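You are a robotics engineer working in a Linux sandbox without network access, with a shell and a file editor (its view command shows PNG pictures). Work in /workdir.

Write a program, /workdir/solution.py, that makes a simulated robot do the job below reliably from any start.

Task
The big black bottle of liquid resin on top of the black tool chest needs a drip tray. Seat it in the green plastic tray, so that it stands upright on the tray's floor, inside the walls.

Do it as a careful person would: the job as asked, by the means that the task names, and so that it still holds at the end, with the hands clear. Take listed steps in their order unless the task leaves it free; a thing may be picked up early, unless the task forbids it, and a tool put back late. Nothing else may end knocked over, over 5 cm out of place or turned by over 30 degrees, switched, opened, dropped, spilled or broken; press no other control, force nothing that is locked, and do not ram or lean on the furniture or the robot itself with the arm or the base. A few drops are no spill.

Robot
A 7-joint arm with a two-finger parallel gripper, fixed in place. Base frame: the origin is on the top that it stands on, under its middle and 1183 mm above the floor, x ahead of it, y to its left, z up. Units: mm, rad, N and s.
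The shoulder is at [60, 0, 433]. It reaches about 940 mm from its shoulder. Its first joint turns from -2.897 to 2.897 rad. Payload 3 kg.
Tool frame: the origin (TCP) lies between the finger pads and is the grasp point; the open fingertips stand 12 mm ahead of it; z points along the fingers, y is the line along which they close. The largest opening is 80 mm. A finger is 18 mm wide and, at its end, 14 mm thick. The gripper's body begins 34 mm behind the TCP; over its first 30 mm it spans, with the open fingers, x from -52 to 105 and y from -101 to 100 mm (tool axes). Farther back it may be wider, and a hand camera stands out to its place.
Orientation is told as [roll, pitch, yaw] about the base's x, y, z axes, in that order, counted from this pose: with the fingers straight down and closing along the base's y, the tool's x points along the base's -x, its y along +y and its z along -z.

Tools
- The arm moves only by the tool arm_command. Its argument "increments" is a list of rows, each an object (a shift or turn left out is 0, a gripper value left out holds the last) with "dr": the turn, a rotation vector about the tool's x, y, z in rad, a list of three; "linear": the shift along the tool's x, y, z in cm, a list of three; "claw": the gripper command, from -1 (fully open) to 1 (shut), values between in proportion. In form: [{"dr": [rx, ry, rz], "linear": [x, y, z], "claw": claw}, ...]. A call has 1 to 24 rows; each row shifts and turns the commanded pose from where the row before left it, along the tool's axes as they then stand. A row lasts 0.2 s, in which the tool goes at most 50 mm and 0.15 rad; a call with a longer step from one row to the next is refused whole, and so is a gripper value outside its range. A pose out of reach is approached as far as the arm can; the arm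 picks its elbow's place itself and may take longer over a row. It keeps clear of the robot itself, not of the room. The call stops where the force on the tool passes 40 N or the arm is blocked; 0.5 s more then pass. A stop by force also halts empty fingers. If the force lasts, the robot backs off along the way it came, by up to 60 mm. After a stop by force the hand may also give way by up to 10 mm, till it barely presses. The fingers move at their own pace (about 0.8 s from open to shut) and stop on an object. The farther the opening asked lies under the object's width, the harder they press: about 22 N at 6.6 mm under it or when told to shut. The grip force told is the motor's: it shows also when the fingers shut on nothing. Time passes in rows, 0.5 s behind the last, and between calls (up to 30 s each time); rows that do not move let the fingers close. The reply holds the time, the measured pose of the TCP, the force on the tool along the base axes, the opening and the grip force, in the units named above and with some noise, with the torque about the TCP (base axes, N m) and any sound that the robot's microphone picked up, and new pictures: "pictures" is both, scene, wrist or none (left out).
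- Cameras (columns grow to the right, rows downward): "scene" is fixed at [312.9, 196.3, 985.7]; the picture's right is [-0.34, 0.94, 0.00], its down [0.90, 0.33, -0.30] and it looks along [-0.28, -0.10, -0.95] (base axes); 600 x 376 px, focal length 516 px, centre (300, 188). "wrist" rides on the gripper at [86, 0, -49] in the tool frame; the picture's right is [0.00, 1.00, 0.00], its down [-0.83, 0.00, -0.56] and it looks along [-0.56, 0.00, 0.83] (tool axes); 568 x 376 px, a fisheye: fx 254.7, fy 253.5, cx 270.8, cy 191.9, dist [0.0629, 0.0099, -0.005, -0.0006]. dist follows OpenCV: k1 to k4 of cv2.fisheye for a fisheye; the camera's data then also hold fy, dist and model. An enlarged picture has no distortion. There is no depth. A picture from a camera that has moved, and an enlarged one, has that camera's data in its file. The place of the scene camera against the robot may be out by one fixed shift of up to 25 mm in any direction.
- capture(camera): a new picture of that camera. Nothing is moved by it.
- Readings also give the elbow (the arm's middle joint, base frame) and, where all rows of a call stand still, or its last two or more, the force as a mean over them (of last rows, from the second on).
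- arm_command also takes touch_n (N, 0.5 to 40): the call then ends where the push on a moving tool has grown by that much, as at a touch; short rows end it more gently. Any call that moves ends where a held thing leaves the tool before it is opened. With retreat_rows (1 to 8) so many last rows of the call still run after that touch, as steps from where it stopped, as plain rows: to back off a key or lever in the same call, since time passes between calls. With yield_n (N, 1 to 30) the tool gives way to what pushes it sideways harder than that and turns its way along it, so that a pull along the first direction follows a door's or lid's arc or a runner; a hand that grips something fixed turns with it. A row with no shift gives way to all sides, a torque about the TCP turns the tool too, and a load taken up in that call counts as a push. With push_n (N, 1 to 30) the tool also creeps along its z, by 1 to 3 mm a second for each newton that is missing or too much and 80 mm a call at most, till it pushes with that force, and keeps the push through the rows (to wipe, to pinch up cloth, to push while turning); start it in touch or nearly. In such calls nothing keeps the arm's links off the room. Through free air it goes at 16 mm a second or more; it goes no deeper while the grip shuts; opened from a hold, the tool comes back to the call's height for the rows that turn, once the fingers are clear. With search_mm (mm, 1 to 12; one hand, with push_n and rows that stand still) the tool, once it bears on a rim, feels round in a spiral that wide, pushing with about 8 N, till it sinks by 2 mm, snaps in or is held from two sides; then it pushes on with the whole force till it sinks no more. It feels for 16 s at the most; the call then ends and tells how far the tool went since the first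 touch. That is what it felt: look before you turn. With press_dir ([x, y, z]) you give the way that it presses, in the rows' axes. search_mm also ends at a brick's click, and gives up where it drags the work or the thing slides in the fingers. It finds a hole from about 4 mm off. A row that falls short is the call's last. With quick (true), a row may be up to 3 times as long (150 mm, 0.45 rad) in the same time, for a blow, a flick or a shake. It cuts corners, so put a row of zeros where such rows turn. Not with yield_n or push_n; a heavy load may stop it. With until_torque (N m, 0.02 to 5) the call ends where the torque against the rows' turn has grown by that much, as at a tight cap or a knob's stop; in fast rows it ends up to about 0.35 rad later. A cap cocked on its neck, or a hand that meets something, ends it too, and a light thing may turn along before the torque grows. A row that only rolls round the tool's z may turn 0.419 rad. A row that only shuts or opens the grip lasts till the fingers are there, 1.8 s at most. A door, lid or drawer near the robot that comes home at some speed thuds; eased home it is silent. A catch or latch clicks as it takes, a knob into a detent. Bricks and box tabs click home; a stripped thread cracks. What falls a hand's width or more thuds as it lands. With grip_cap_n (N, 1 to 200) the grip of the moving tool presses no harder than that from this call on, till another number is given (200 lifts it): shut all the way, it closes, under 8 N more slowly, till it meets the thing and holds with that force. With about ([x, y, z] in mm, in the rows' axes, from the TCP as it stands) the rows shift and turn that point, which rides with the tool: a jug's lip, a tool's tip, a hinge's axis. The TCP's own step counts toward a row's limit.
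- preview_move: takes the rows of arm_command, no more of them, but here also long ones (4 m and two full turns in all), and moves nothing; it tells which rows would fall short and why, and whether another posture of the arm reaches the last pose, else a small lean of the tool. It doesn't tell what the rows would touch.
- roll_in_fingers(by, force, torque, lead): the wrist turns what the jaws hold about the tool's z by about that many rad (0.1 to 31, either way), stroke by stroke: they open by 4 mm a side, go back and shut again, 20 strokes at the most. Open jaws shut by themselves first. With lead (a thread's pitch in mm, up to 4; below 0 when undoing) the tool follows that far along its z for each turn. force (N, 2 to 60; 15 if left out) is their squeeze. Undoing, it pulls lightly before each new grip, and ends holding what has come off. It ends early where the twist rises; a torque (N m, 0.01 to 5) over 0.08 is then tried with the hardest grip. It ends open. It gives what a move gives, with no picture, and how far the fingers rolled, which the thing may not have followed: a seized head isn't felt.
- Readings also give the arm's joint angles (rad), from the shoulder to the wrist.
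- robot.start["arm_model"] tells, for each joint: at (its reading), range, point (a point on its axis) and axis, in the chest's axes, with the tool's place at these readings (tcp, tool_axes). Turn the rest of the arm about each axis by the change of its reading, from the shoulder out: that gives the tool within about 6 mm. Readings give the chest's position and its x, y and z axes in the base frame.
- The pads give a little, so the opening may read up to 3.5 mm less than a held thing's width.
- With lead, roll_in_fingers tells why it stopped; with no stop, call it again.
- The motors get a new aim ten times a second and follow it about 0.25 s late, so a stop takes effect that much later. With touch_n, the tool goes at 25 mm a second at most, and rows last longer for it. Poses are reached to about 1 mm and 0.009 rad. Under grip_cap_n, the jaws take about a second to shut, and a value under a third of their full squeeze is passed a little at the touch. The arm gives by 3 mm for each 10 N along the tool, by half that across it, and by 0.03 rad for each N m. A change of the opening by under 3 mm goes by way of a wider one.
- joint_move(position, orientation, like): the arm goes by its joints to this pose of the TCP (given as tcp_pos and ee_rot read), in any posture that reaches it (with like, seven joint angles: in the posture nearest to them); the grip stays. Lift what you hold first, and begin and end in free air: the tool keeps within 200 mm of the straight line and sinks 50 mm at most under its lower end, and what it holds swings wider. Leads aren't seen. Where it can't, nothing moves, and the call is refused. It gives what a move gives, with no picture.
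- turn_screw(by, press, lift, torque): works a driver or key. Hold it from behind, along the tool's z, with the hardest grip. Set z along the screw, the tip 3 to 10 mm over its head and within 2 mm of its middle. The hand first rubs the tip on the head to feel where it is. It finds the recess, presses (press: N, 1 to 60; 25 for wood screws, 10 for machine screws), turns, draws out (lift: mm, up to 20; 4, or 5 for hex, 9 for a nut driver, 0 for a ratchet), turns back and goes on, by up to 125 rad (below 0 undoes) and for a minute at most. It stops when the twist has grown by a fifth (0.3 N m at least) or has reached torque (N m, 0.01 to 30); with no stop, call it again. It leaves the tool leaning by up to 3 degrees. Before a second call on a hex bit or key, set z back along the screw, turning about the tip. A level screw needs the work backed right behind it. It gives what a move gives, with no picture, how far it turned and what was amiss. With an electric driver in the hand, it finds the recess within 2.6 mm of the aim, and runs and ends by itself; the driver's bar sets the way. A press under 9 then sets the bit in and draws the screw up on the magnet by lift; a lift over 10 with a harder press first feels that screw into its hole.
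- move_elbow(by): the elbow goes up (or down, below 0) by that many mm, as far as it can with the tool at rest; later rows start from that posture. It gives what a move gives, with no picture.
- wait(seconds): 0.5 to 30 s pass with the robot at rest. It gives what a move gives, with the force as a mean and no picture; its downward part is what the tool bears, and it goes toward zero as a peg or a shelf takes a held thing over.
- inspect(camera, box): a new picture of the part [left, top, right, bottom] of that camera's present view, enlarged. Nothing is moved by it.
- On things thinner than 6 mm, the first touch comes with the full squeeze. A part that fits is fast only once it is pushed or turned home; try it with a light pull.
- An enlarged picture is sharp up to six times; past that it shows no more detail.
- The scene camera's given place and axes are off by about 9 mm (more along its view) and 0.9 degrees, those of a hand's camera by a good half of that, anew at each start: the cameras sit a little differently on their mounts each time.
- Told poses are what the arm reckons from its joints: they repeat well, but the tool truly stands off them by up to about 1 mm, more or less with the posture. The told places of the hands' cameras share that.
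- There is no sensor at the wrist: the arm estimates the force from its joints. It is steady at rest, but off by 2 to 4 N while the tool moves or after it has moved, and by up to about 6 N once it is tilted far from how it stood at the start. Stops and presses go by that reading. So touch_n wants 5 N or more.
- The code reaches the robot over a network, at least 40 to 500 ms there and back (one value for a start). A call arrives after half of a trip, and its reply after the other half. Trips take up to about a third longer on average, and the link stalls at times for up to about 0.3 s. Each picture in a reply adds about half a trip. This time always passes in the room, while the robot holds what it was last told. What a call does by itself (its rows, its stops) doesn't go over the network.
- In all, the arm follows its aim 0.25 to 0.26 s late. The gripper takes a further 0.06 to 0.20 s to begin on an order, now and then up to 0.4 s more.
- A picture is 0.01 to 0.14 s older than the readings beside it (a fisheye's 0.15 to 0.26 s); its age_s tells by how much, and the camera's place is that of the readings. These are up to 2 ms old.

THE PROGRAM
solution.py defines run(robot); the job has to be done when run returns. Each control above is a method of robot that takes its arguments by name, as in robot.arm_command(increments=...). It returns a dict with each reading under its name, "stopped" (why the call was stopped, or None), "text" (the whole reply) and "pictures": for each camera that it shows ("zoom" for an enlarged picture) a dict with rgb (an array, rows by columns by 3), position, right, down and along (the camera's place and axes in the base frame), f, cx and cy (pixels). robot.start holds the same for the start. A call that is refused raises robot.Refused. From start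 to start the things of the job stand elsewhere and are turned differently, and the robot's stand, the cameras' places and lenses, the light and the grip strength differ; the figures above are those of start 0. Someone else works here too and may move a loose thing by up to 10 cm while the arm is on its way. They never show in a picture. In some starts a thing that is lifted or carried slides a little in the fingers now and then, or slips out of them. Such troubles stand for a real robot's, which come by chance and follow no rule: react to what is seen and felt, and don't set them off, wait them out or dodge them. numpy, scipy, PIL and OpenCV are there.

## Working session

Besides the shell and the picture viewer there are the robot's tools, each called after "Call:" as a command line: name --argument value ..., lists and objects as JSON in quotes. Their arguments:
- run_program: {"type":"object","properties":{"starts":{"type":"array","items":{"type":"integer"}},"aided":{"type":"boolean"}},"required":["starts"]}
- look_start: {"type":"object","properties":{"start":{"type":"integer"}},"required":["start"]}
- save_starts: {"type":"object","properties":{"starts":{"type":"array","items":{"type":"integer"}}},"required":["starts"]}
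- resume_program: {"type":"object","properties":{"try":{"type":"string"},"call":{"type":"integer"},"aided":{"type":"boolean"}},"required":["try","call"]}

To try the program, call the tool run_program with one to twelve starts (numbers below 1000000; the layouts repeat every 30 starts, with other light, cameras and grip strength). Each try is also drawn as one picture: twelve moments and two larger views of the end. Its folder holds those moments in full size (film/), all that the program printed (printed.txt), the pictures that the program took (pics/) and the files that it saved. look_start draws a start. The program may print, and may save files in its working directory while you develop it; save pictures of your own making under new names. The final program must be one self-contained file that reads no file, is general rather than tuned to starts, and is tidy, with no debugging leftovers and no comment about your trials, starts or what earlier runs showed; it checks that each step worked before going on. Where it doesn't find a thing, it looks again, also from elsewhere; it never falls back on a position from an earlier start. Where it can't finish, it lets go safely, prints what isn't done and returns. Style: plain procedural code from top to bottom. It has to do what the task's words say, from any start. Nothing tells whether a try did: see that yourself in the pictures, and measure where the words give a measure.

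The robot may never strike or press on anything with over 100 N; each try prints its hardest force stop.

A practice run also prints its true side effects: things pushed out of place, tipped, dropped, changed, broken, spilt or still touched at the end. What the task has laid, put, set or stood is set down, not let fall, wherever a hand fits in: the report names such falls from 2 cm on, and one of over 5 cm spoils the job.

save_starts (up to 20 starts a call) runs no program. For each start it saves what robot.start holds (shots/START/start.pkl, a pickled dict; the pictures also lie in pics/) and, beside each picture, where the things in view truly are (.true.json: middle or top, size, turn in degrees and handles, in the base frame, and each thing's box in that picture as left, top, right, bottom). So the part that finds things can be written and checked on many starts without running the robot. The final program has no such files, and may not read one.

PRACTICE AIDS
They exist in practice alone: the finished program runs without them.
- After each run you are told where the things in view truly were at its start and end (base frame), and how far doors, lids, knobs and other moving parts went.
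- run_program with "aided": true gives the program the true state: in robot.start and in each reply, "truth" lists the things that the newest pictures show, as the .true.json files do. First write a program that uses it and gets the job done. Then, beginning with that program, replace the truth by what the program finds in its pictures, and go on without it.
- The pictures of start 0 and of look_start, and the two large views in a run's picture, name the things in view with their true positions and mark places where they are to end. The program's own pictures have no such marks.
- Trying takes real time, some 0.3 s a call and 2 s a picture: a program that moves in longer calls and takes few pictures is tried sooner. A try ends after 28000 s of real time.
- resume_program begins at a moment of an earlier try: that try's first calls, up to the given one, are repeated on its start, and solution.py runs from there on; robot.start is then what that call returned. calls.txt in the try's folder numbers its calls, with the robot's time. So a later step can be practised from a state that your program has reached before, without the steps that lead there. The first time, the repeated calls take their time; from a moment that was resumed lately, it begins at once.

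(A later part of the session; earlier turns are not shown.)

View /tmp/S0.png

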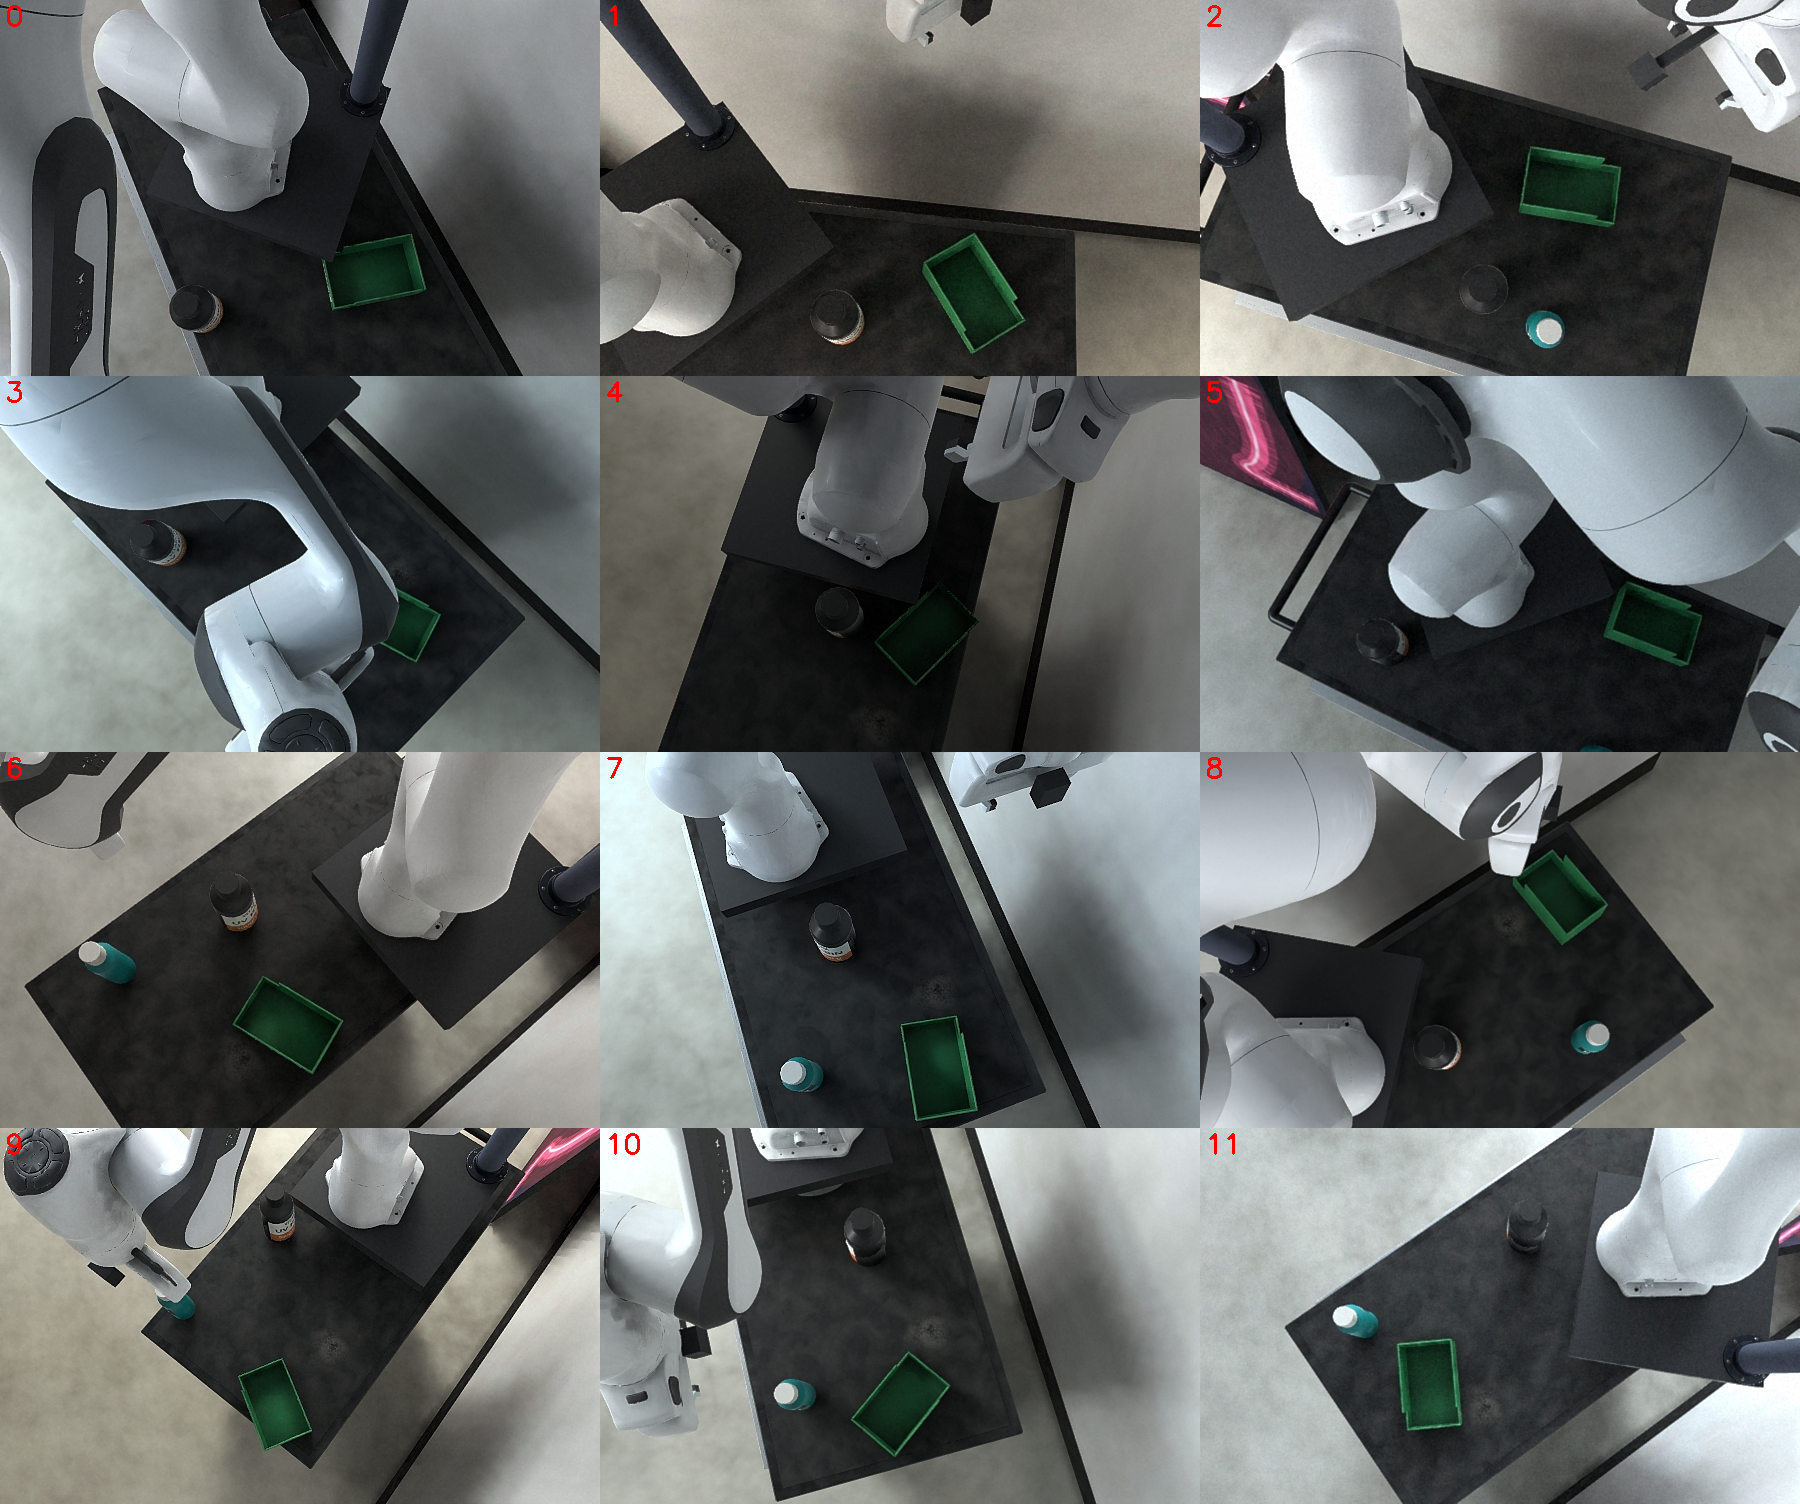

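View /tmp/S1.png

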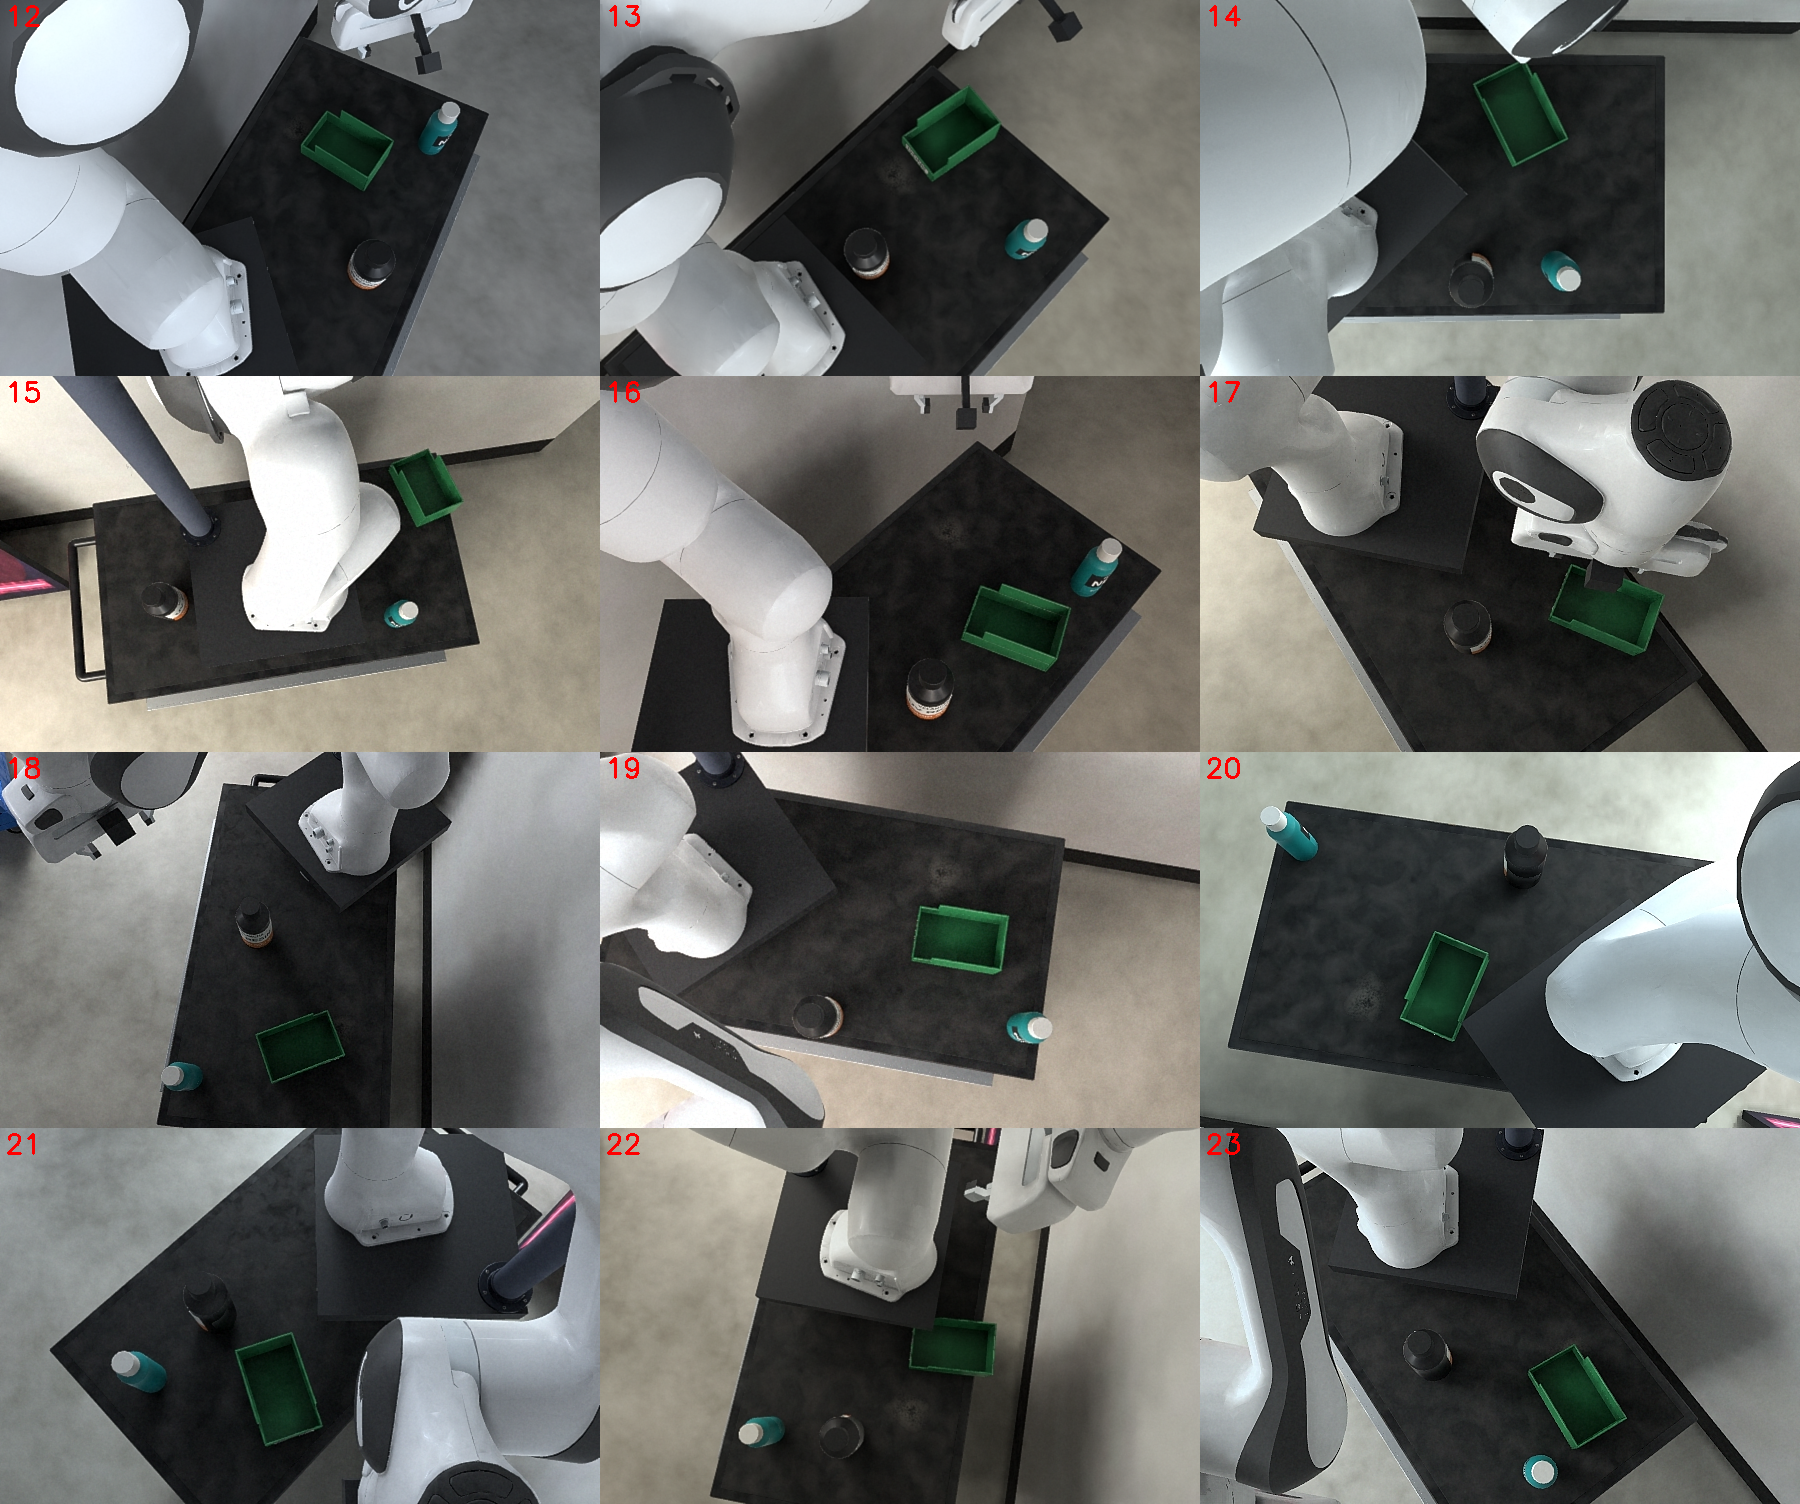

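View /tmp/S2.png

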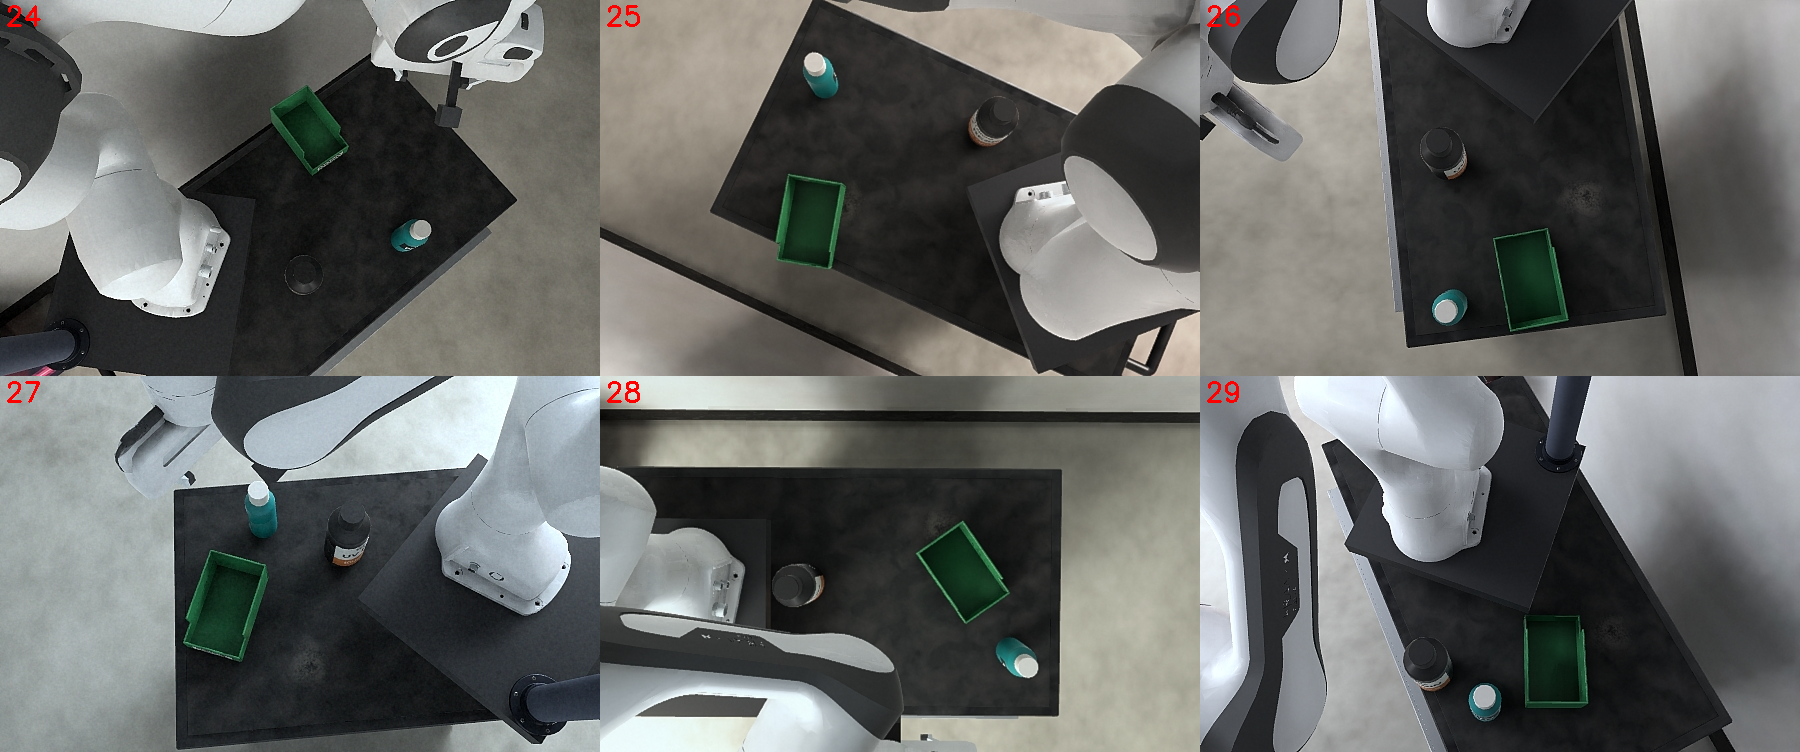

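View /tmp/W0.png

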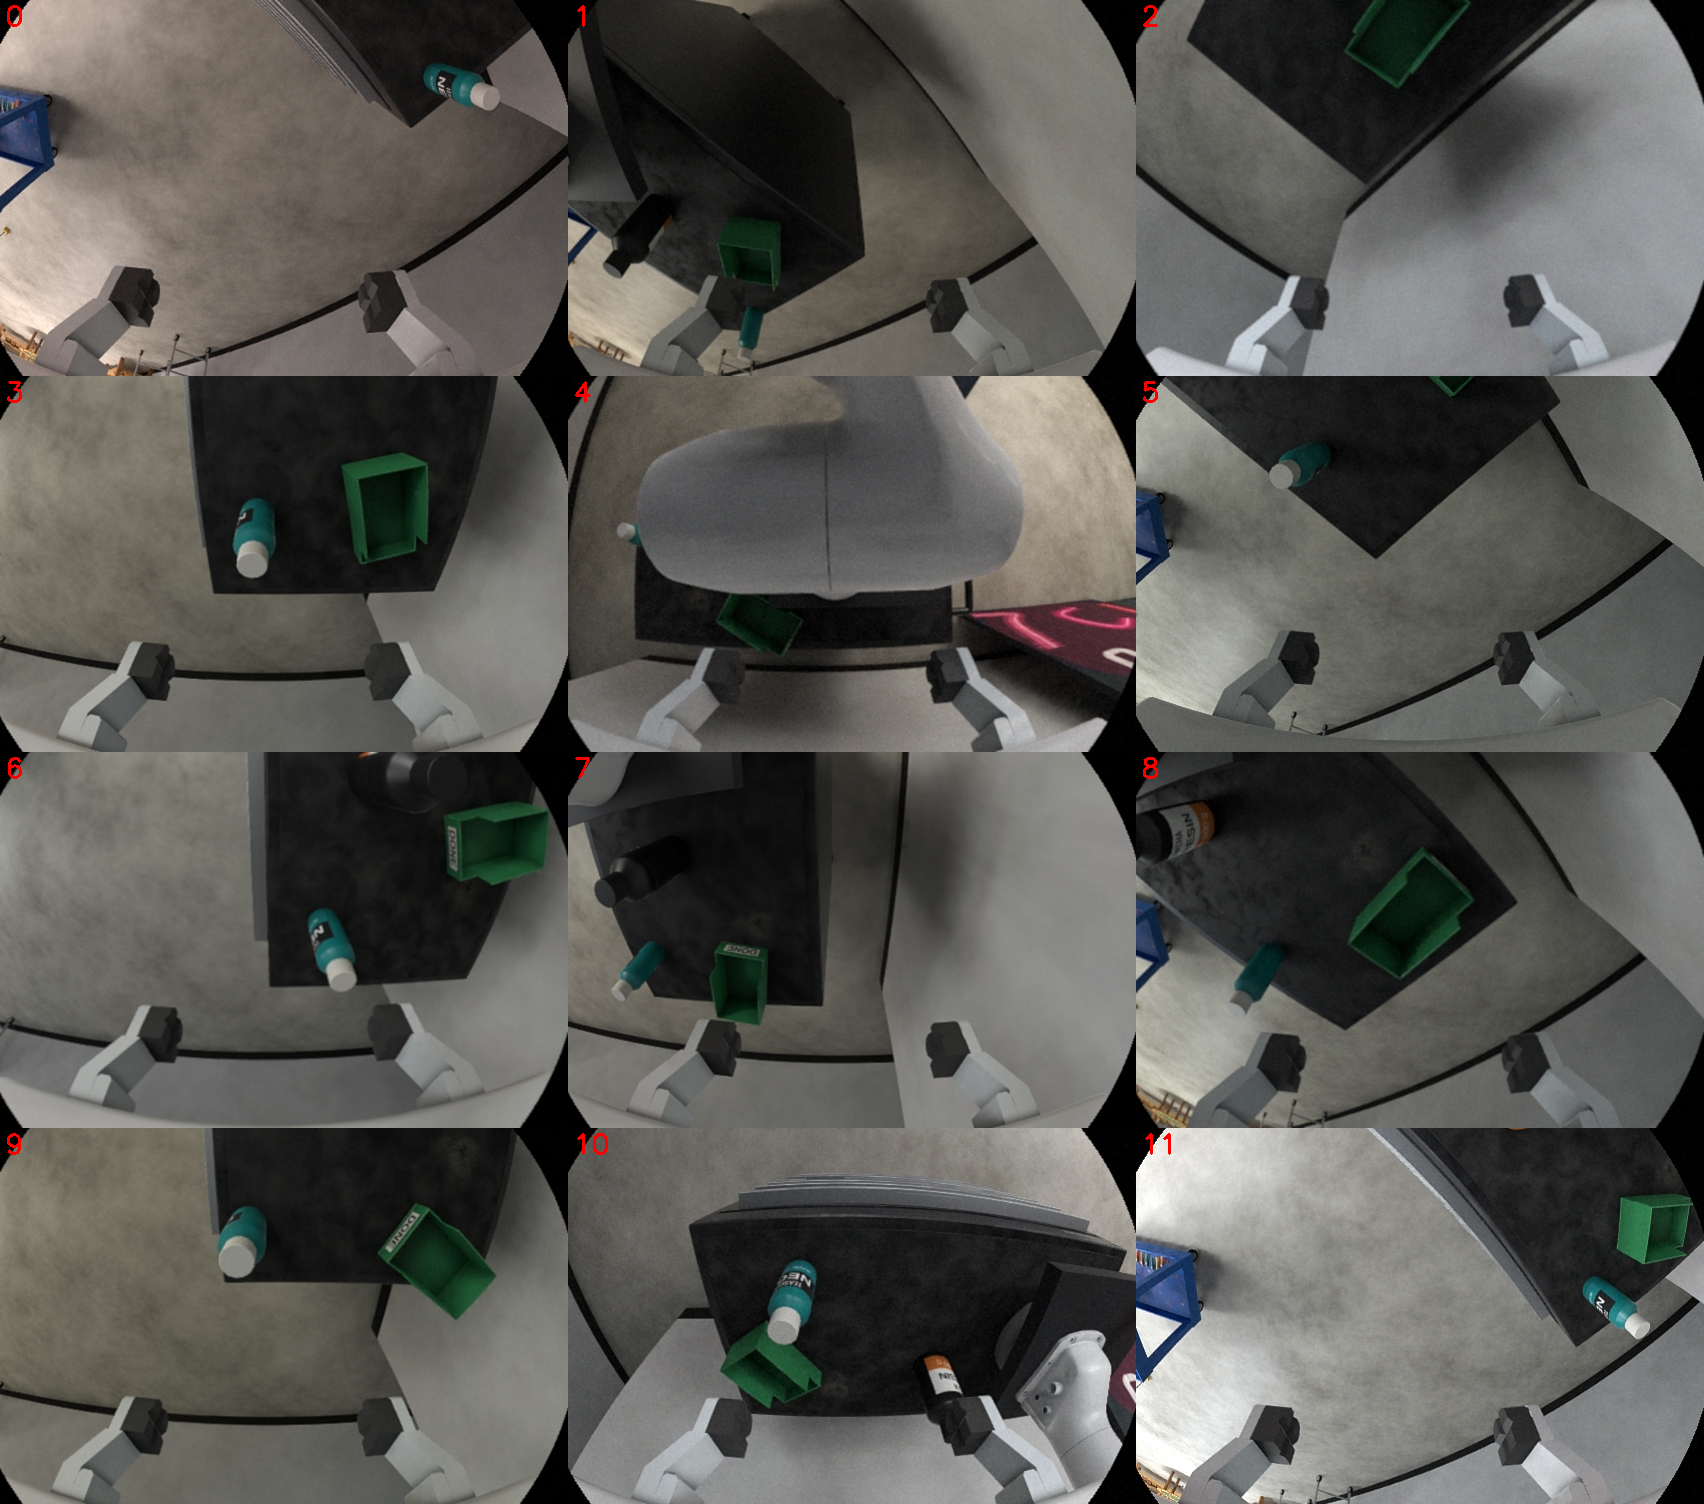

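```bash
cd /workdir; cat > geo.py <<'E'
import pickle,json,numpy as np,cv2
def load(i): return pickle.load(open(f'shots/{i}/start.pkl','rb'))
def ortho(p,z,ext=700,res=2.5):
    g=np.arange(-ext,ext,res); X,Y=np.meshgrid(g,-g)
    P=np.stack([X,Y,X*0+z],-1)-p['position']
    d=P@p['along']; u=p['f']*(P@p['right'])/d+p['cx']; v=p['f']*(P@p['down'])/d+p['cy']
    im=cv2.remap(p['rgb'][:,:,::-1],u.astype('f4'),v.astype('f4'),cv2.INTER_LINEAR)
    im=(255*(im/255.)**0.55).astype('u1')
    for k in range(-600,700,100):
        c=int((k+ext)/res); col=(0,0,255) if k==0 else (0,160,160)
        im[c,::4]=col; im[::4,c]=col
    return im
if __name__=='__main__':
    from scipy.spatial.transform import Rotation as Ro
    L=[]
    for i in range(30):
        d=load(i); im=ortho(d['pictures']['scene'],100,500,2.5) if 0 else ortho(d['pictures']['scene'],100,700,2.5)[130:430,130:430].copy()
        cv2.putText(im,str(i),(5,25),0,0.9,(0,0,255),2);L.append(im)
        w=d['pictures']['wrist'];R=Ro.from_euler('xyz',d['ee_rot']).as_matrix()@np.diag([-1,1,-1.])
        print(i,np.round(R.T@(w['position']-d['tcp_pos']),1),np.round(R.T@w['along'],3),np.round(R.T@w['right'],3),w['f'],w['cx'],w['cy'],w['dist'])
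    cv2.imwrite('/tmp/o.png',np.vstack([np.hstack(L[j:j+6]) for j in range(0,30,6)]))
E
python3 geo.py
```

```text
0 [ 86.5  -0.4 -48.7] [-0.562  0.     0.827] [0.001 1.    0.   ] 254.7 270.8 191.9 [ 0.0629  0.0099 -0.005  -0.0006]
1 [ 85.7   0.6 -48.5] [-0.563  0.001  0.827] [0.001 1.    0.   ] 254.7 270.8 191.9 [ 0.0629  0.0099 -0.005  -0.0006]
2 [ 85.9  -0.1 -49. ] [-0.562 -0.001  0.827] [-0.     1.     0.001] 254.7 270.8 191.9 [ 0.0629  0.0099 -0.005  -0.0006]
3 [ 86.4   0.5 -48.4] [-0.562 -0.001  0.827] [-0.002  1.     0.   ] 254.7 270.8 191.9 [ 0.0629  0.0099 -0.005  -0.0006]
4 [ 85.3   0.  -49.2] [-0.562  0.     0.827] [-0.     1.    -0.001] 254.7 270.8 191.9 [ 0.0629  0.0099 -0.005  -0.0006]
5 [ 85.8  -0.1 -48.7] [-0.564  0.     0.826] [0.001 1.    0.   ] 254.7 270.8 191.9 [ 0.0629  0.0099 -0.005  -0.0006]
6 [ 86.8   0.3 -48.3] [-0.562  0.002  0.827] [ 0.002  1.    -0.002] 254.7 270.8 191.9 [ 0.0629  0.0099 -0.005  -0.0006]
7 [ 85.9   0.5 -48.6] [-0.563 -0.002  0.827] [-0.002  1.     0.001] 254.7 270.8 191.9 [ 0.0629  0.0099 -0.005  -0.0006]
8 [ 85.9  -0.5 -48.5] [-0.563  0.001  0.827] [ 0.     1.    -0.002] 254.7 270.8 191.9 [ 0.0629  0.0099 -0.005  -0.0006]
9 [ 86.6  -0.1 -49. ] [-0.56   0.     0.828] [-0.  1. -0.] 254.7 270.8 191.9 [ 0.0629  0.0099 -0.005  -0.0006]
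10 [ 86.3   0.1 -48.9] [-0.561  0.002  0.828] [-0.     1.    -0.002] 254.7 270.8 191.9 [ 0.0629  0.0099 -0.005  -0.0006]
11 [ 85.5   0.  -48.9] [-0.562 -0.002  0.827] [-0.     1.     0.002] 254.7 270.8 191.9 [ 0.0629  0.0099 -0.005  -0.0006]
12 [ 85.9  -0.4 -48.8] [-0.562 -0.001  0.827] [-0.001  1.     0.001] 254.7 270.8 191.9 [ 0.0629  0.0099 -0.005  -0.0006]
13 [ 85.7  -0.2 -49. ] [-0.562  0.002  0.827] [ 0.001  1.    -0.001] 254.7 270.8 191.9 [ 0.0629  0.0099 -0.005  -0.0006]
14 [ 85.3  -0.  -48.7] [-0.563 -0.002  0.826] [-0.001  1.     0.001] 254.7 270.8 191.9 [ 0.0629  0.0099 -0.005  -0.0006]
15 [ 85.4   0.1 -48.7] [-0.562 -0.001  0.827] [-0.001  1.     0.   ] 254.7 270.8 191.9 [ 0.0629  0.0099 -0.005  -0.0006]
16 [ 86.3  -0.4 -48.5] [-0.562 -0.001  0.827] [-0.001  1.     0.   ] 254.7 270.8 191.9 [ 0.0629  0.0099 -0.005  -0.0006]
17 [ 86.1   0.4 -48.5] [-0.561 -0.002  0.828] [-0.002  1.     0.001] 254.7 270.8 191.9 [ 0.0629  0.0099 -0.005  -0.0006]
18 [ 85.4  -0.3 -48.8] [-0.561  0.001  0.828] [ 0.001  1.    -0.001] 254.7 270.8 191.9 [ 0.0629  0.0099 -0.005  -0.0006]
19 [ 86.4   0.4 -48.7] [-0.562 -0.002  0.827] [-0.002  1.     0.001] 254.7 270.8 191.9 [ 0.0629  0.0099 -0.005  -0.0006]
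20 [ 85.7   0.3 -48.8] [-0.562  0.001  0.827] [ 0.     1.    -0.001] 254.7 270.8 191.9 [ 0.0629  0.0099 -0.005  -0.0006]
21 [ 86.6   0.2 -48.7] [-0.563 -0.001  0.827] [-0.     1.     0.001] 254.7 270.8 191.9 [ 0.0629  0.0099 -0.005  -0.0006]
22 [ 85.7   0.  -49.4] [-0.562  0.     0.827] [0.001 1.    0.001] 254.7 270.8 191.9 [ 0.0629  0.0099 -0.005  -0.0006]
23 [ 86.2   0.  -48.9] [-0.562  0.003  0.827] [ 0.001  1.    -0.003] 254.7 270.8 191.9 [ 0.0629  0.0099 -0.005  -0.0006]
24 [ 84.6   0.1 -47. ] [-0.563 -0.001  0.826] [0.    1.    0.001] 254.7 270.8 191.9 [ 0.0629  0.0099 -0.005  -0.0006]
25 [ 86.4  -0.1 -48.9] [-0.561  0.002  0.828] [ 0.002  1.    -0.001] 254.7 270.8 191.9 [ 0.0629  0.0099 -0.005  -0.0006]
26 [ 86.1   0.6 -48.7] [-0.563  0.     0.826] [ 0.  1. -0.] 254.7 270.8 191.9 [ 0.0629  0.0099 -0.005  -0.0006]
27 [ 86.    0.3 -48.9] [-0.56   0.001  0.828] [ 0.001  1.    -0.001] 254.7 270.8 191.9 [ 0.0629  0.0099 -0.005  -0.0006]
28 [ 85.4   0.7 -47.9] [-0.562  0.     0.827] [-0.001  1.    -0.001] 254.7 270.8 191.9 [ 0.0629  0.0099 -0.005  -0.0006]
29 [ 85.7   0.6 -48.6] [-0.56  -0.001  0.828] [-0.     1.     0.001] 254.7 270.8 191.9 [ 0.0629  0.0099 -0.005  -0.0006]
```

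View /tmp/o.png

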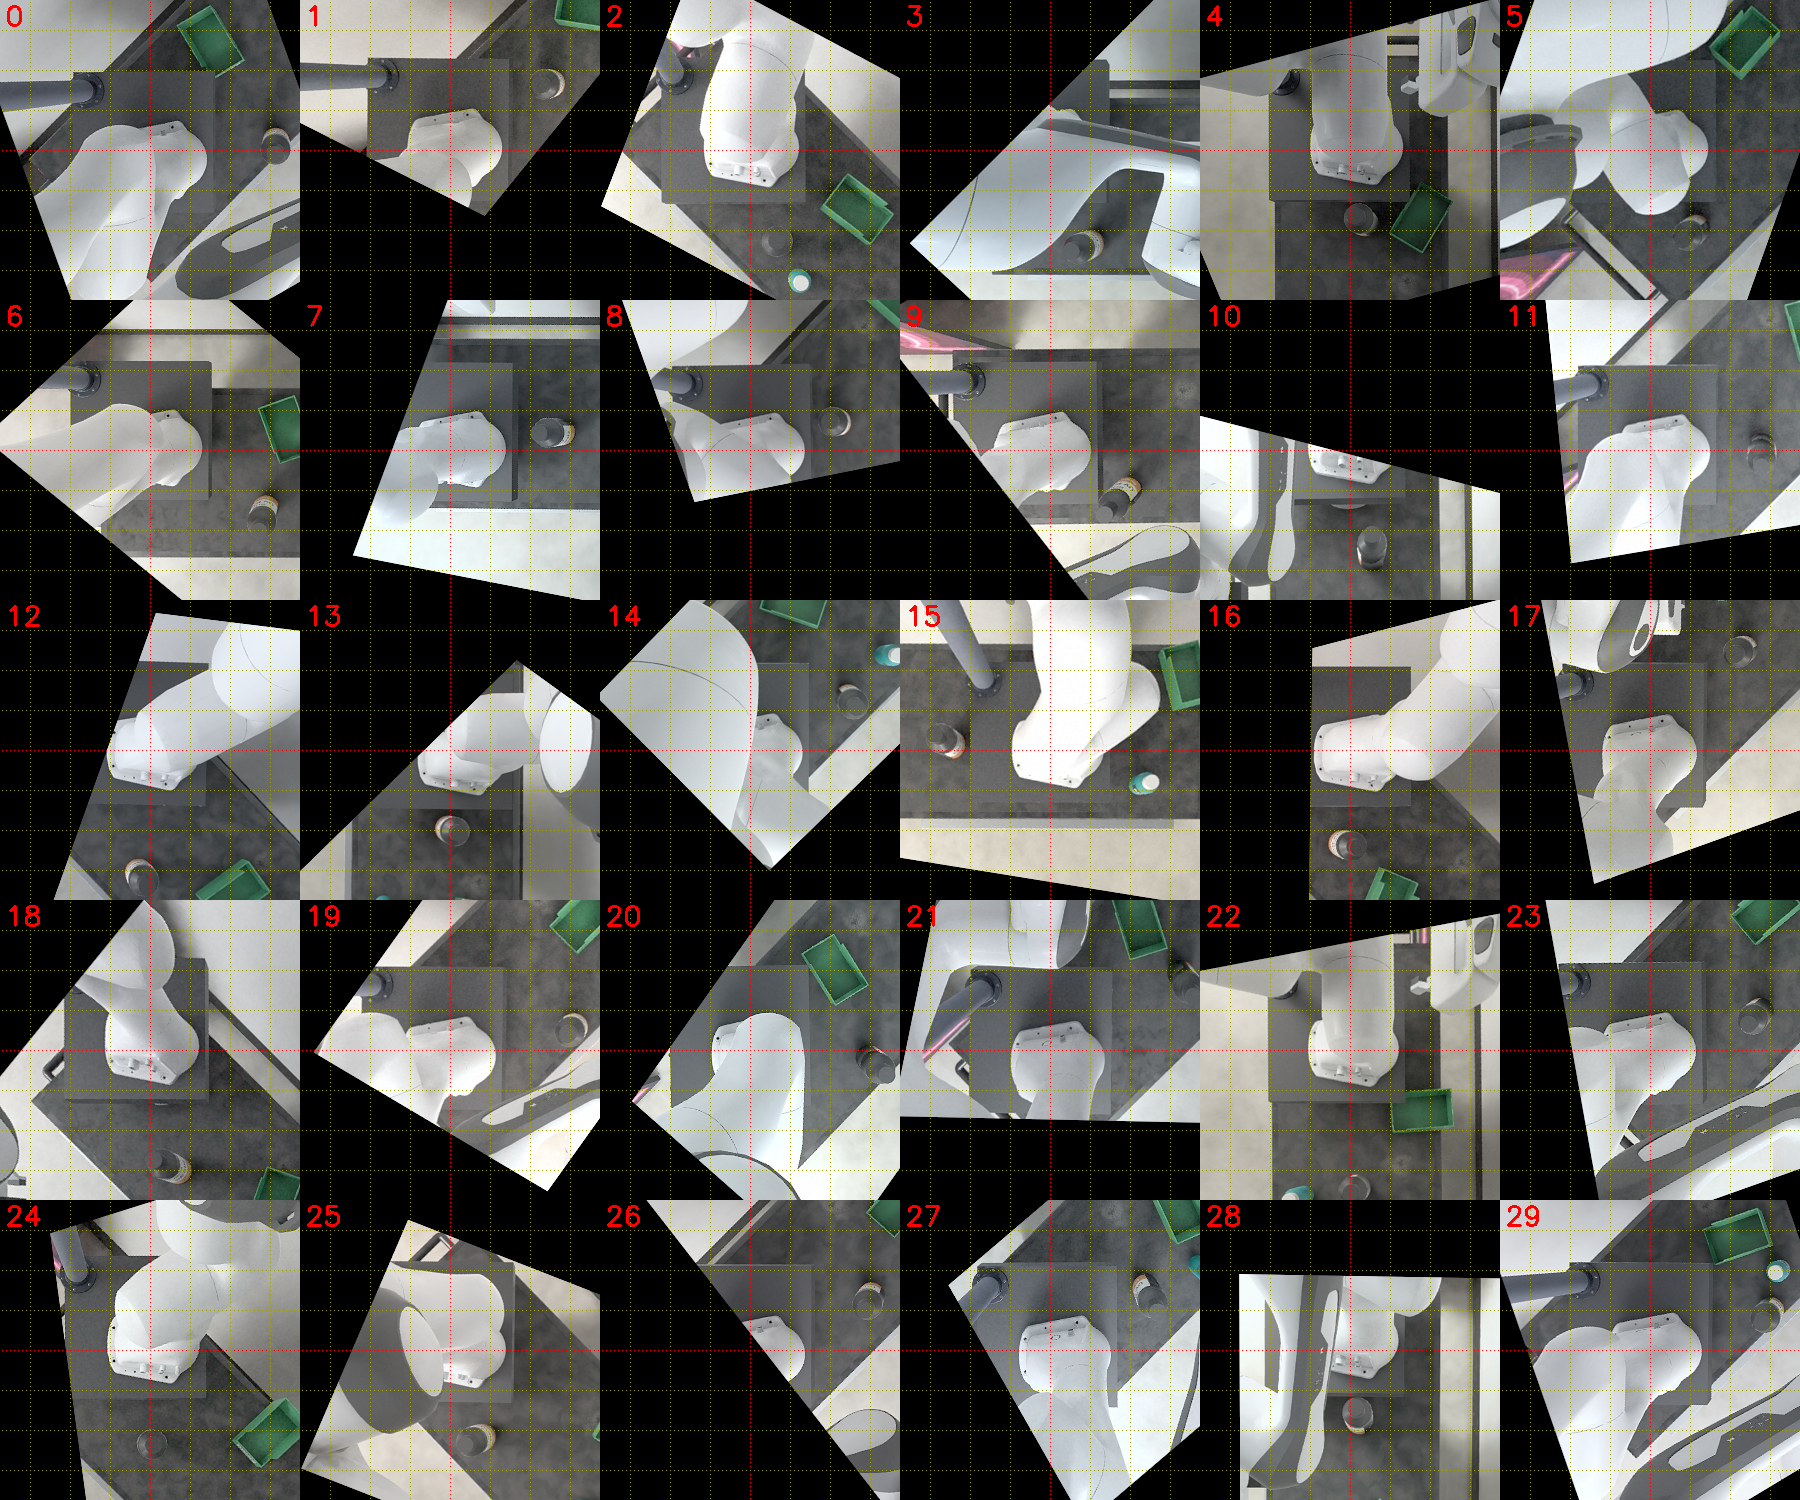

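```bash
cd /workdir; cat > crops.py <<'E'
from geo import *
L=[]
for i in range(30):
    d=load(i);p=d['pictures']['scene']
    b=json.load(open(f'shots/{i}/pics/000_scene.true.json'))['things'][0]['box']
    c=((b[0]+b[2])/2,(b[1]+b[3])/2)
    im=cv2.getRectSubPix(p['rgb'][:,:,::-1].copy(),(100,100),(int(c[0])+.5,int(c[1])+.5))
    im=np.clip(im*3.0,0,255).astype('u1')
    im=cv2.resize(im,None,fx=3,fy=3,interpolation=cv2.INTER_CUBIC);cv2.putText(im,str(i),(5,25),0,0.9,(0,0,255),2);L.append(im)
cv2.imwrite('/tmp/o.png',np.vstack([np.hstack(L[j:j+6]) for j in range(0,30,6)]))
E
python3 crops.py
```

```text
(no output)
```

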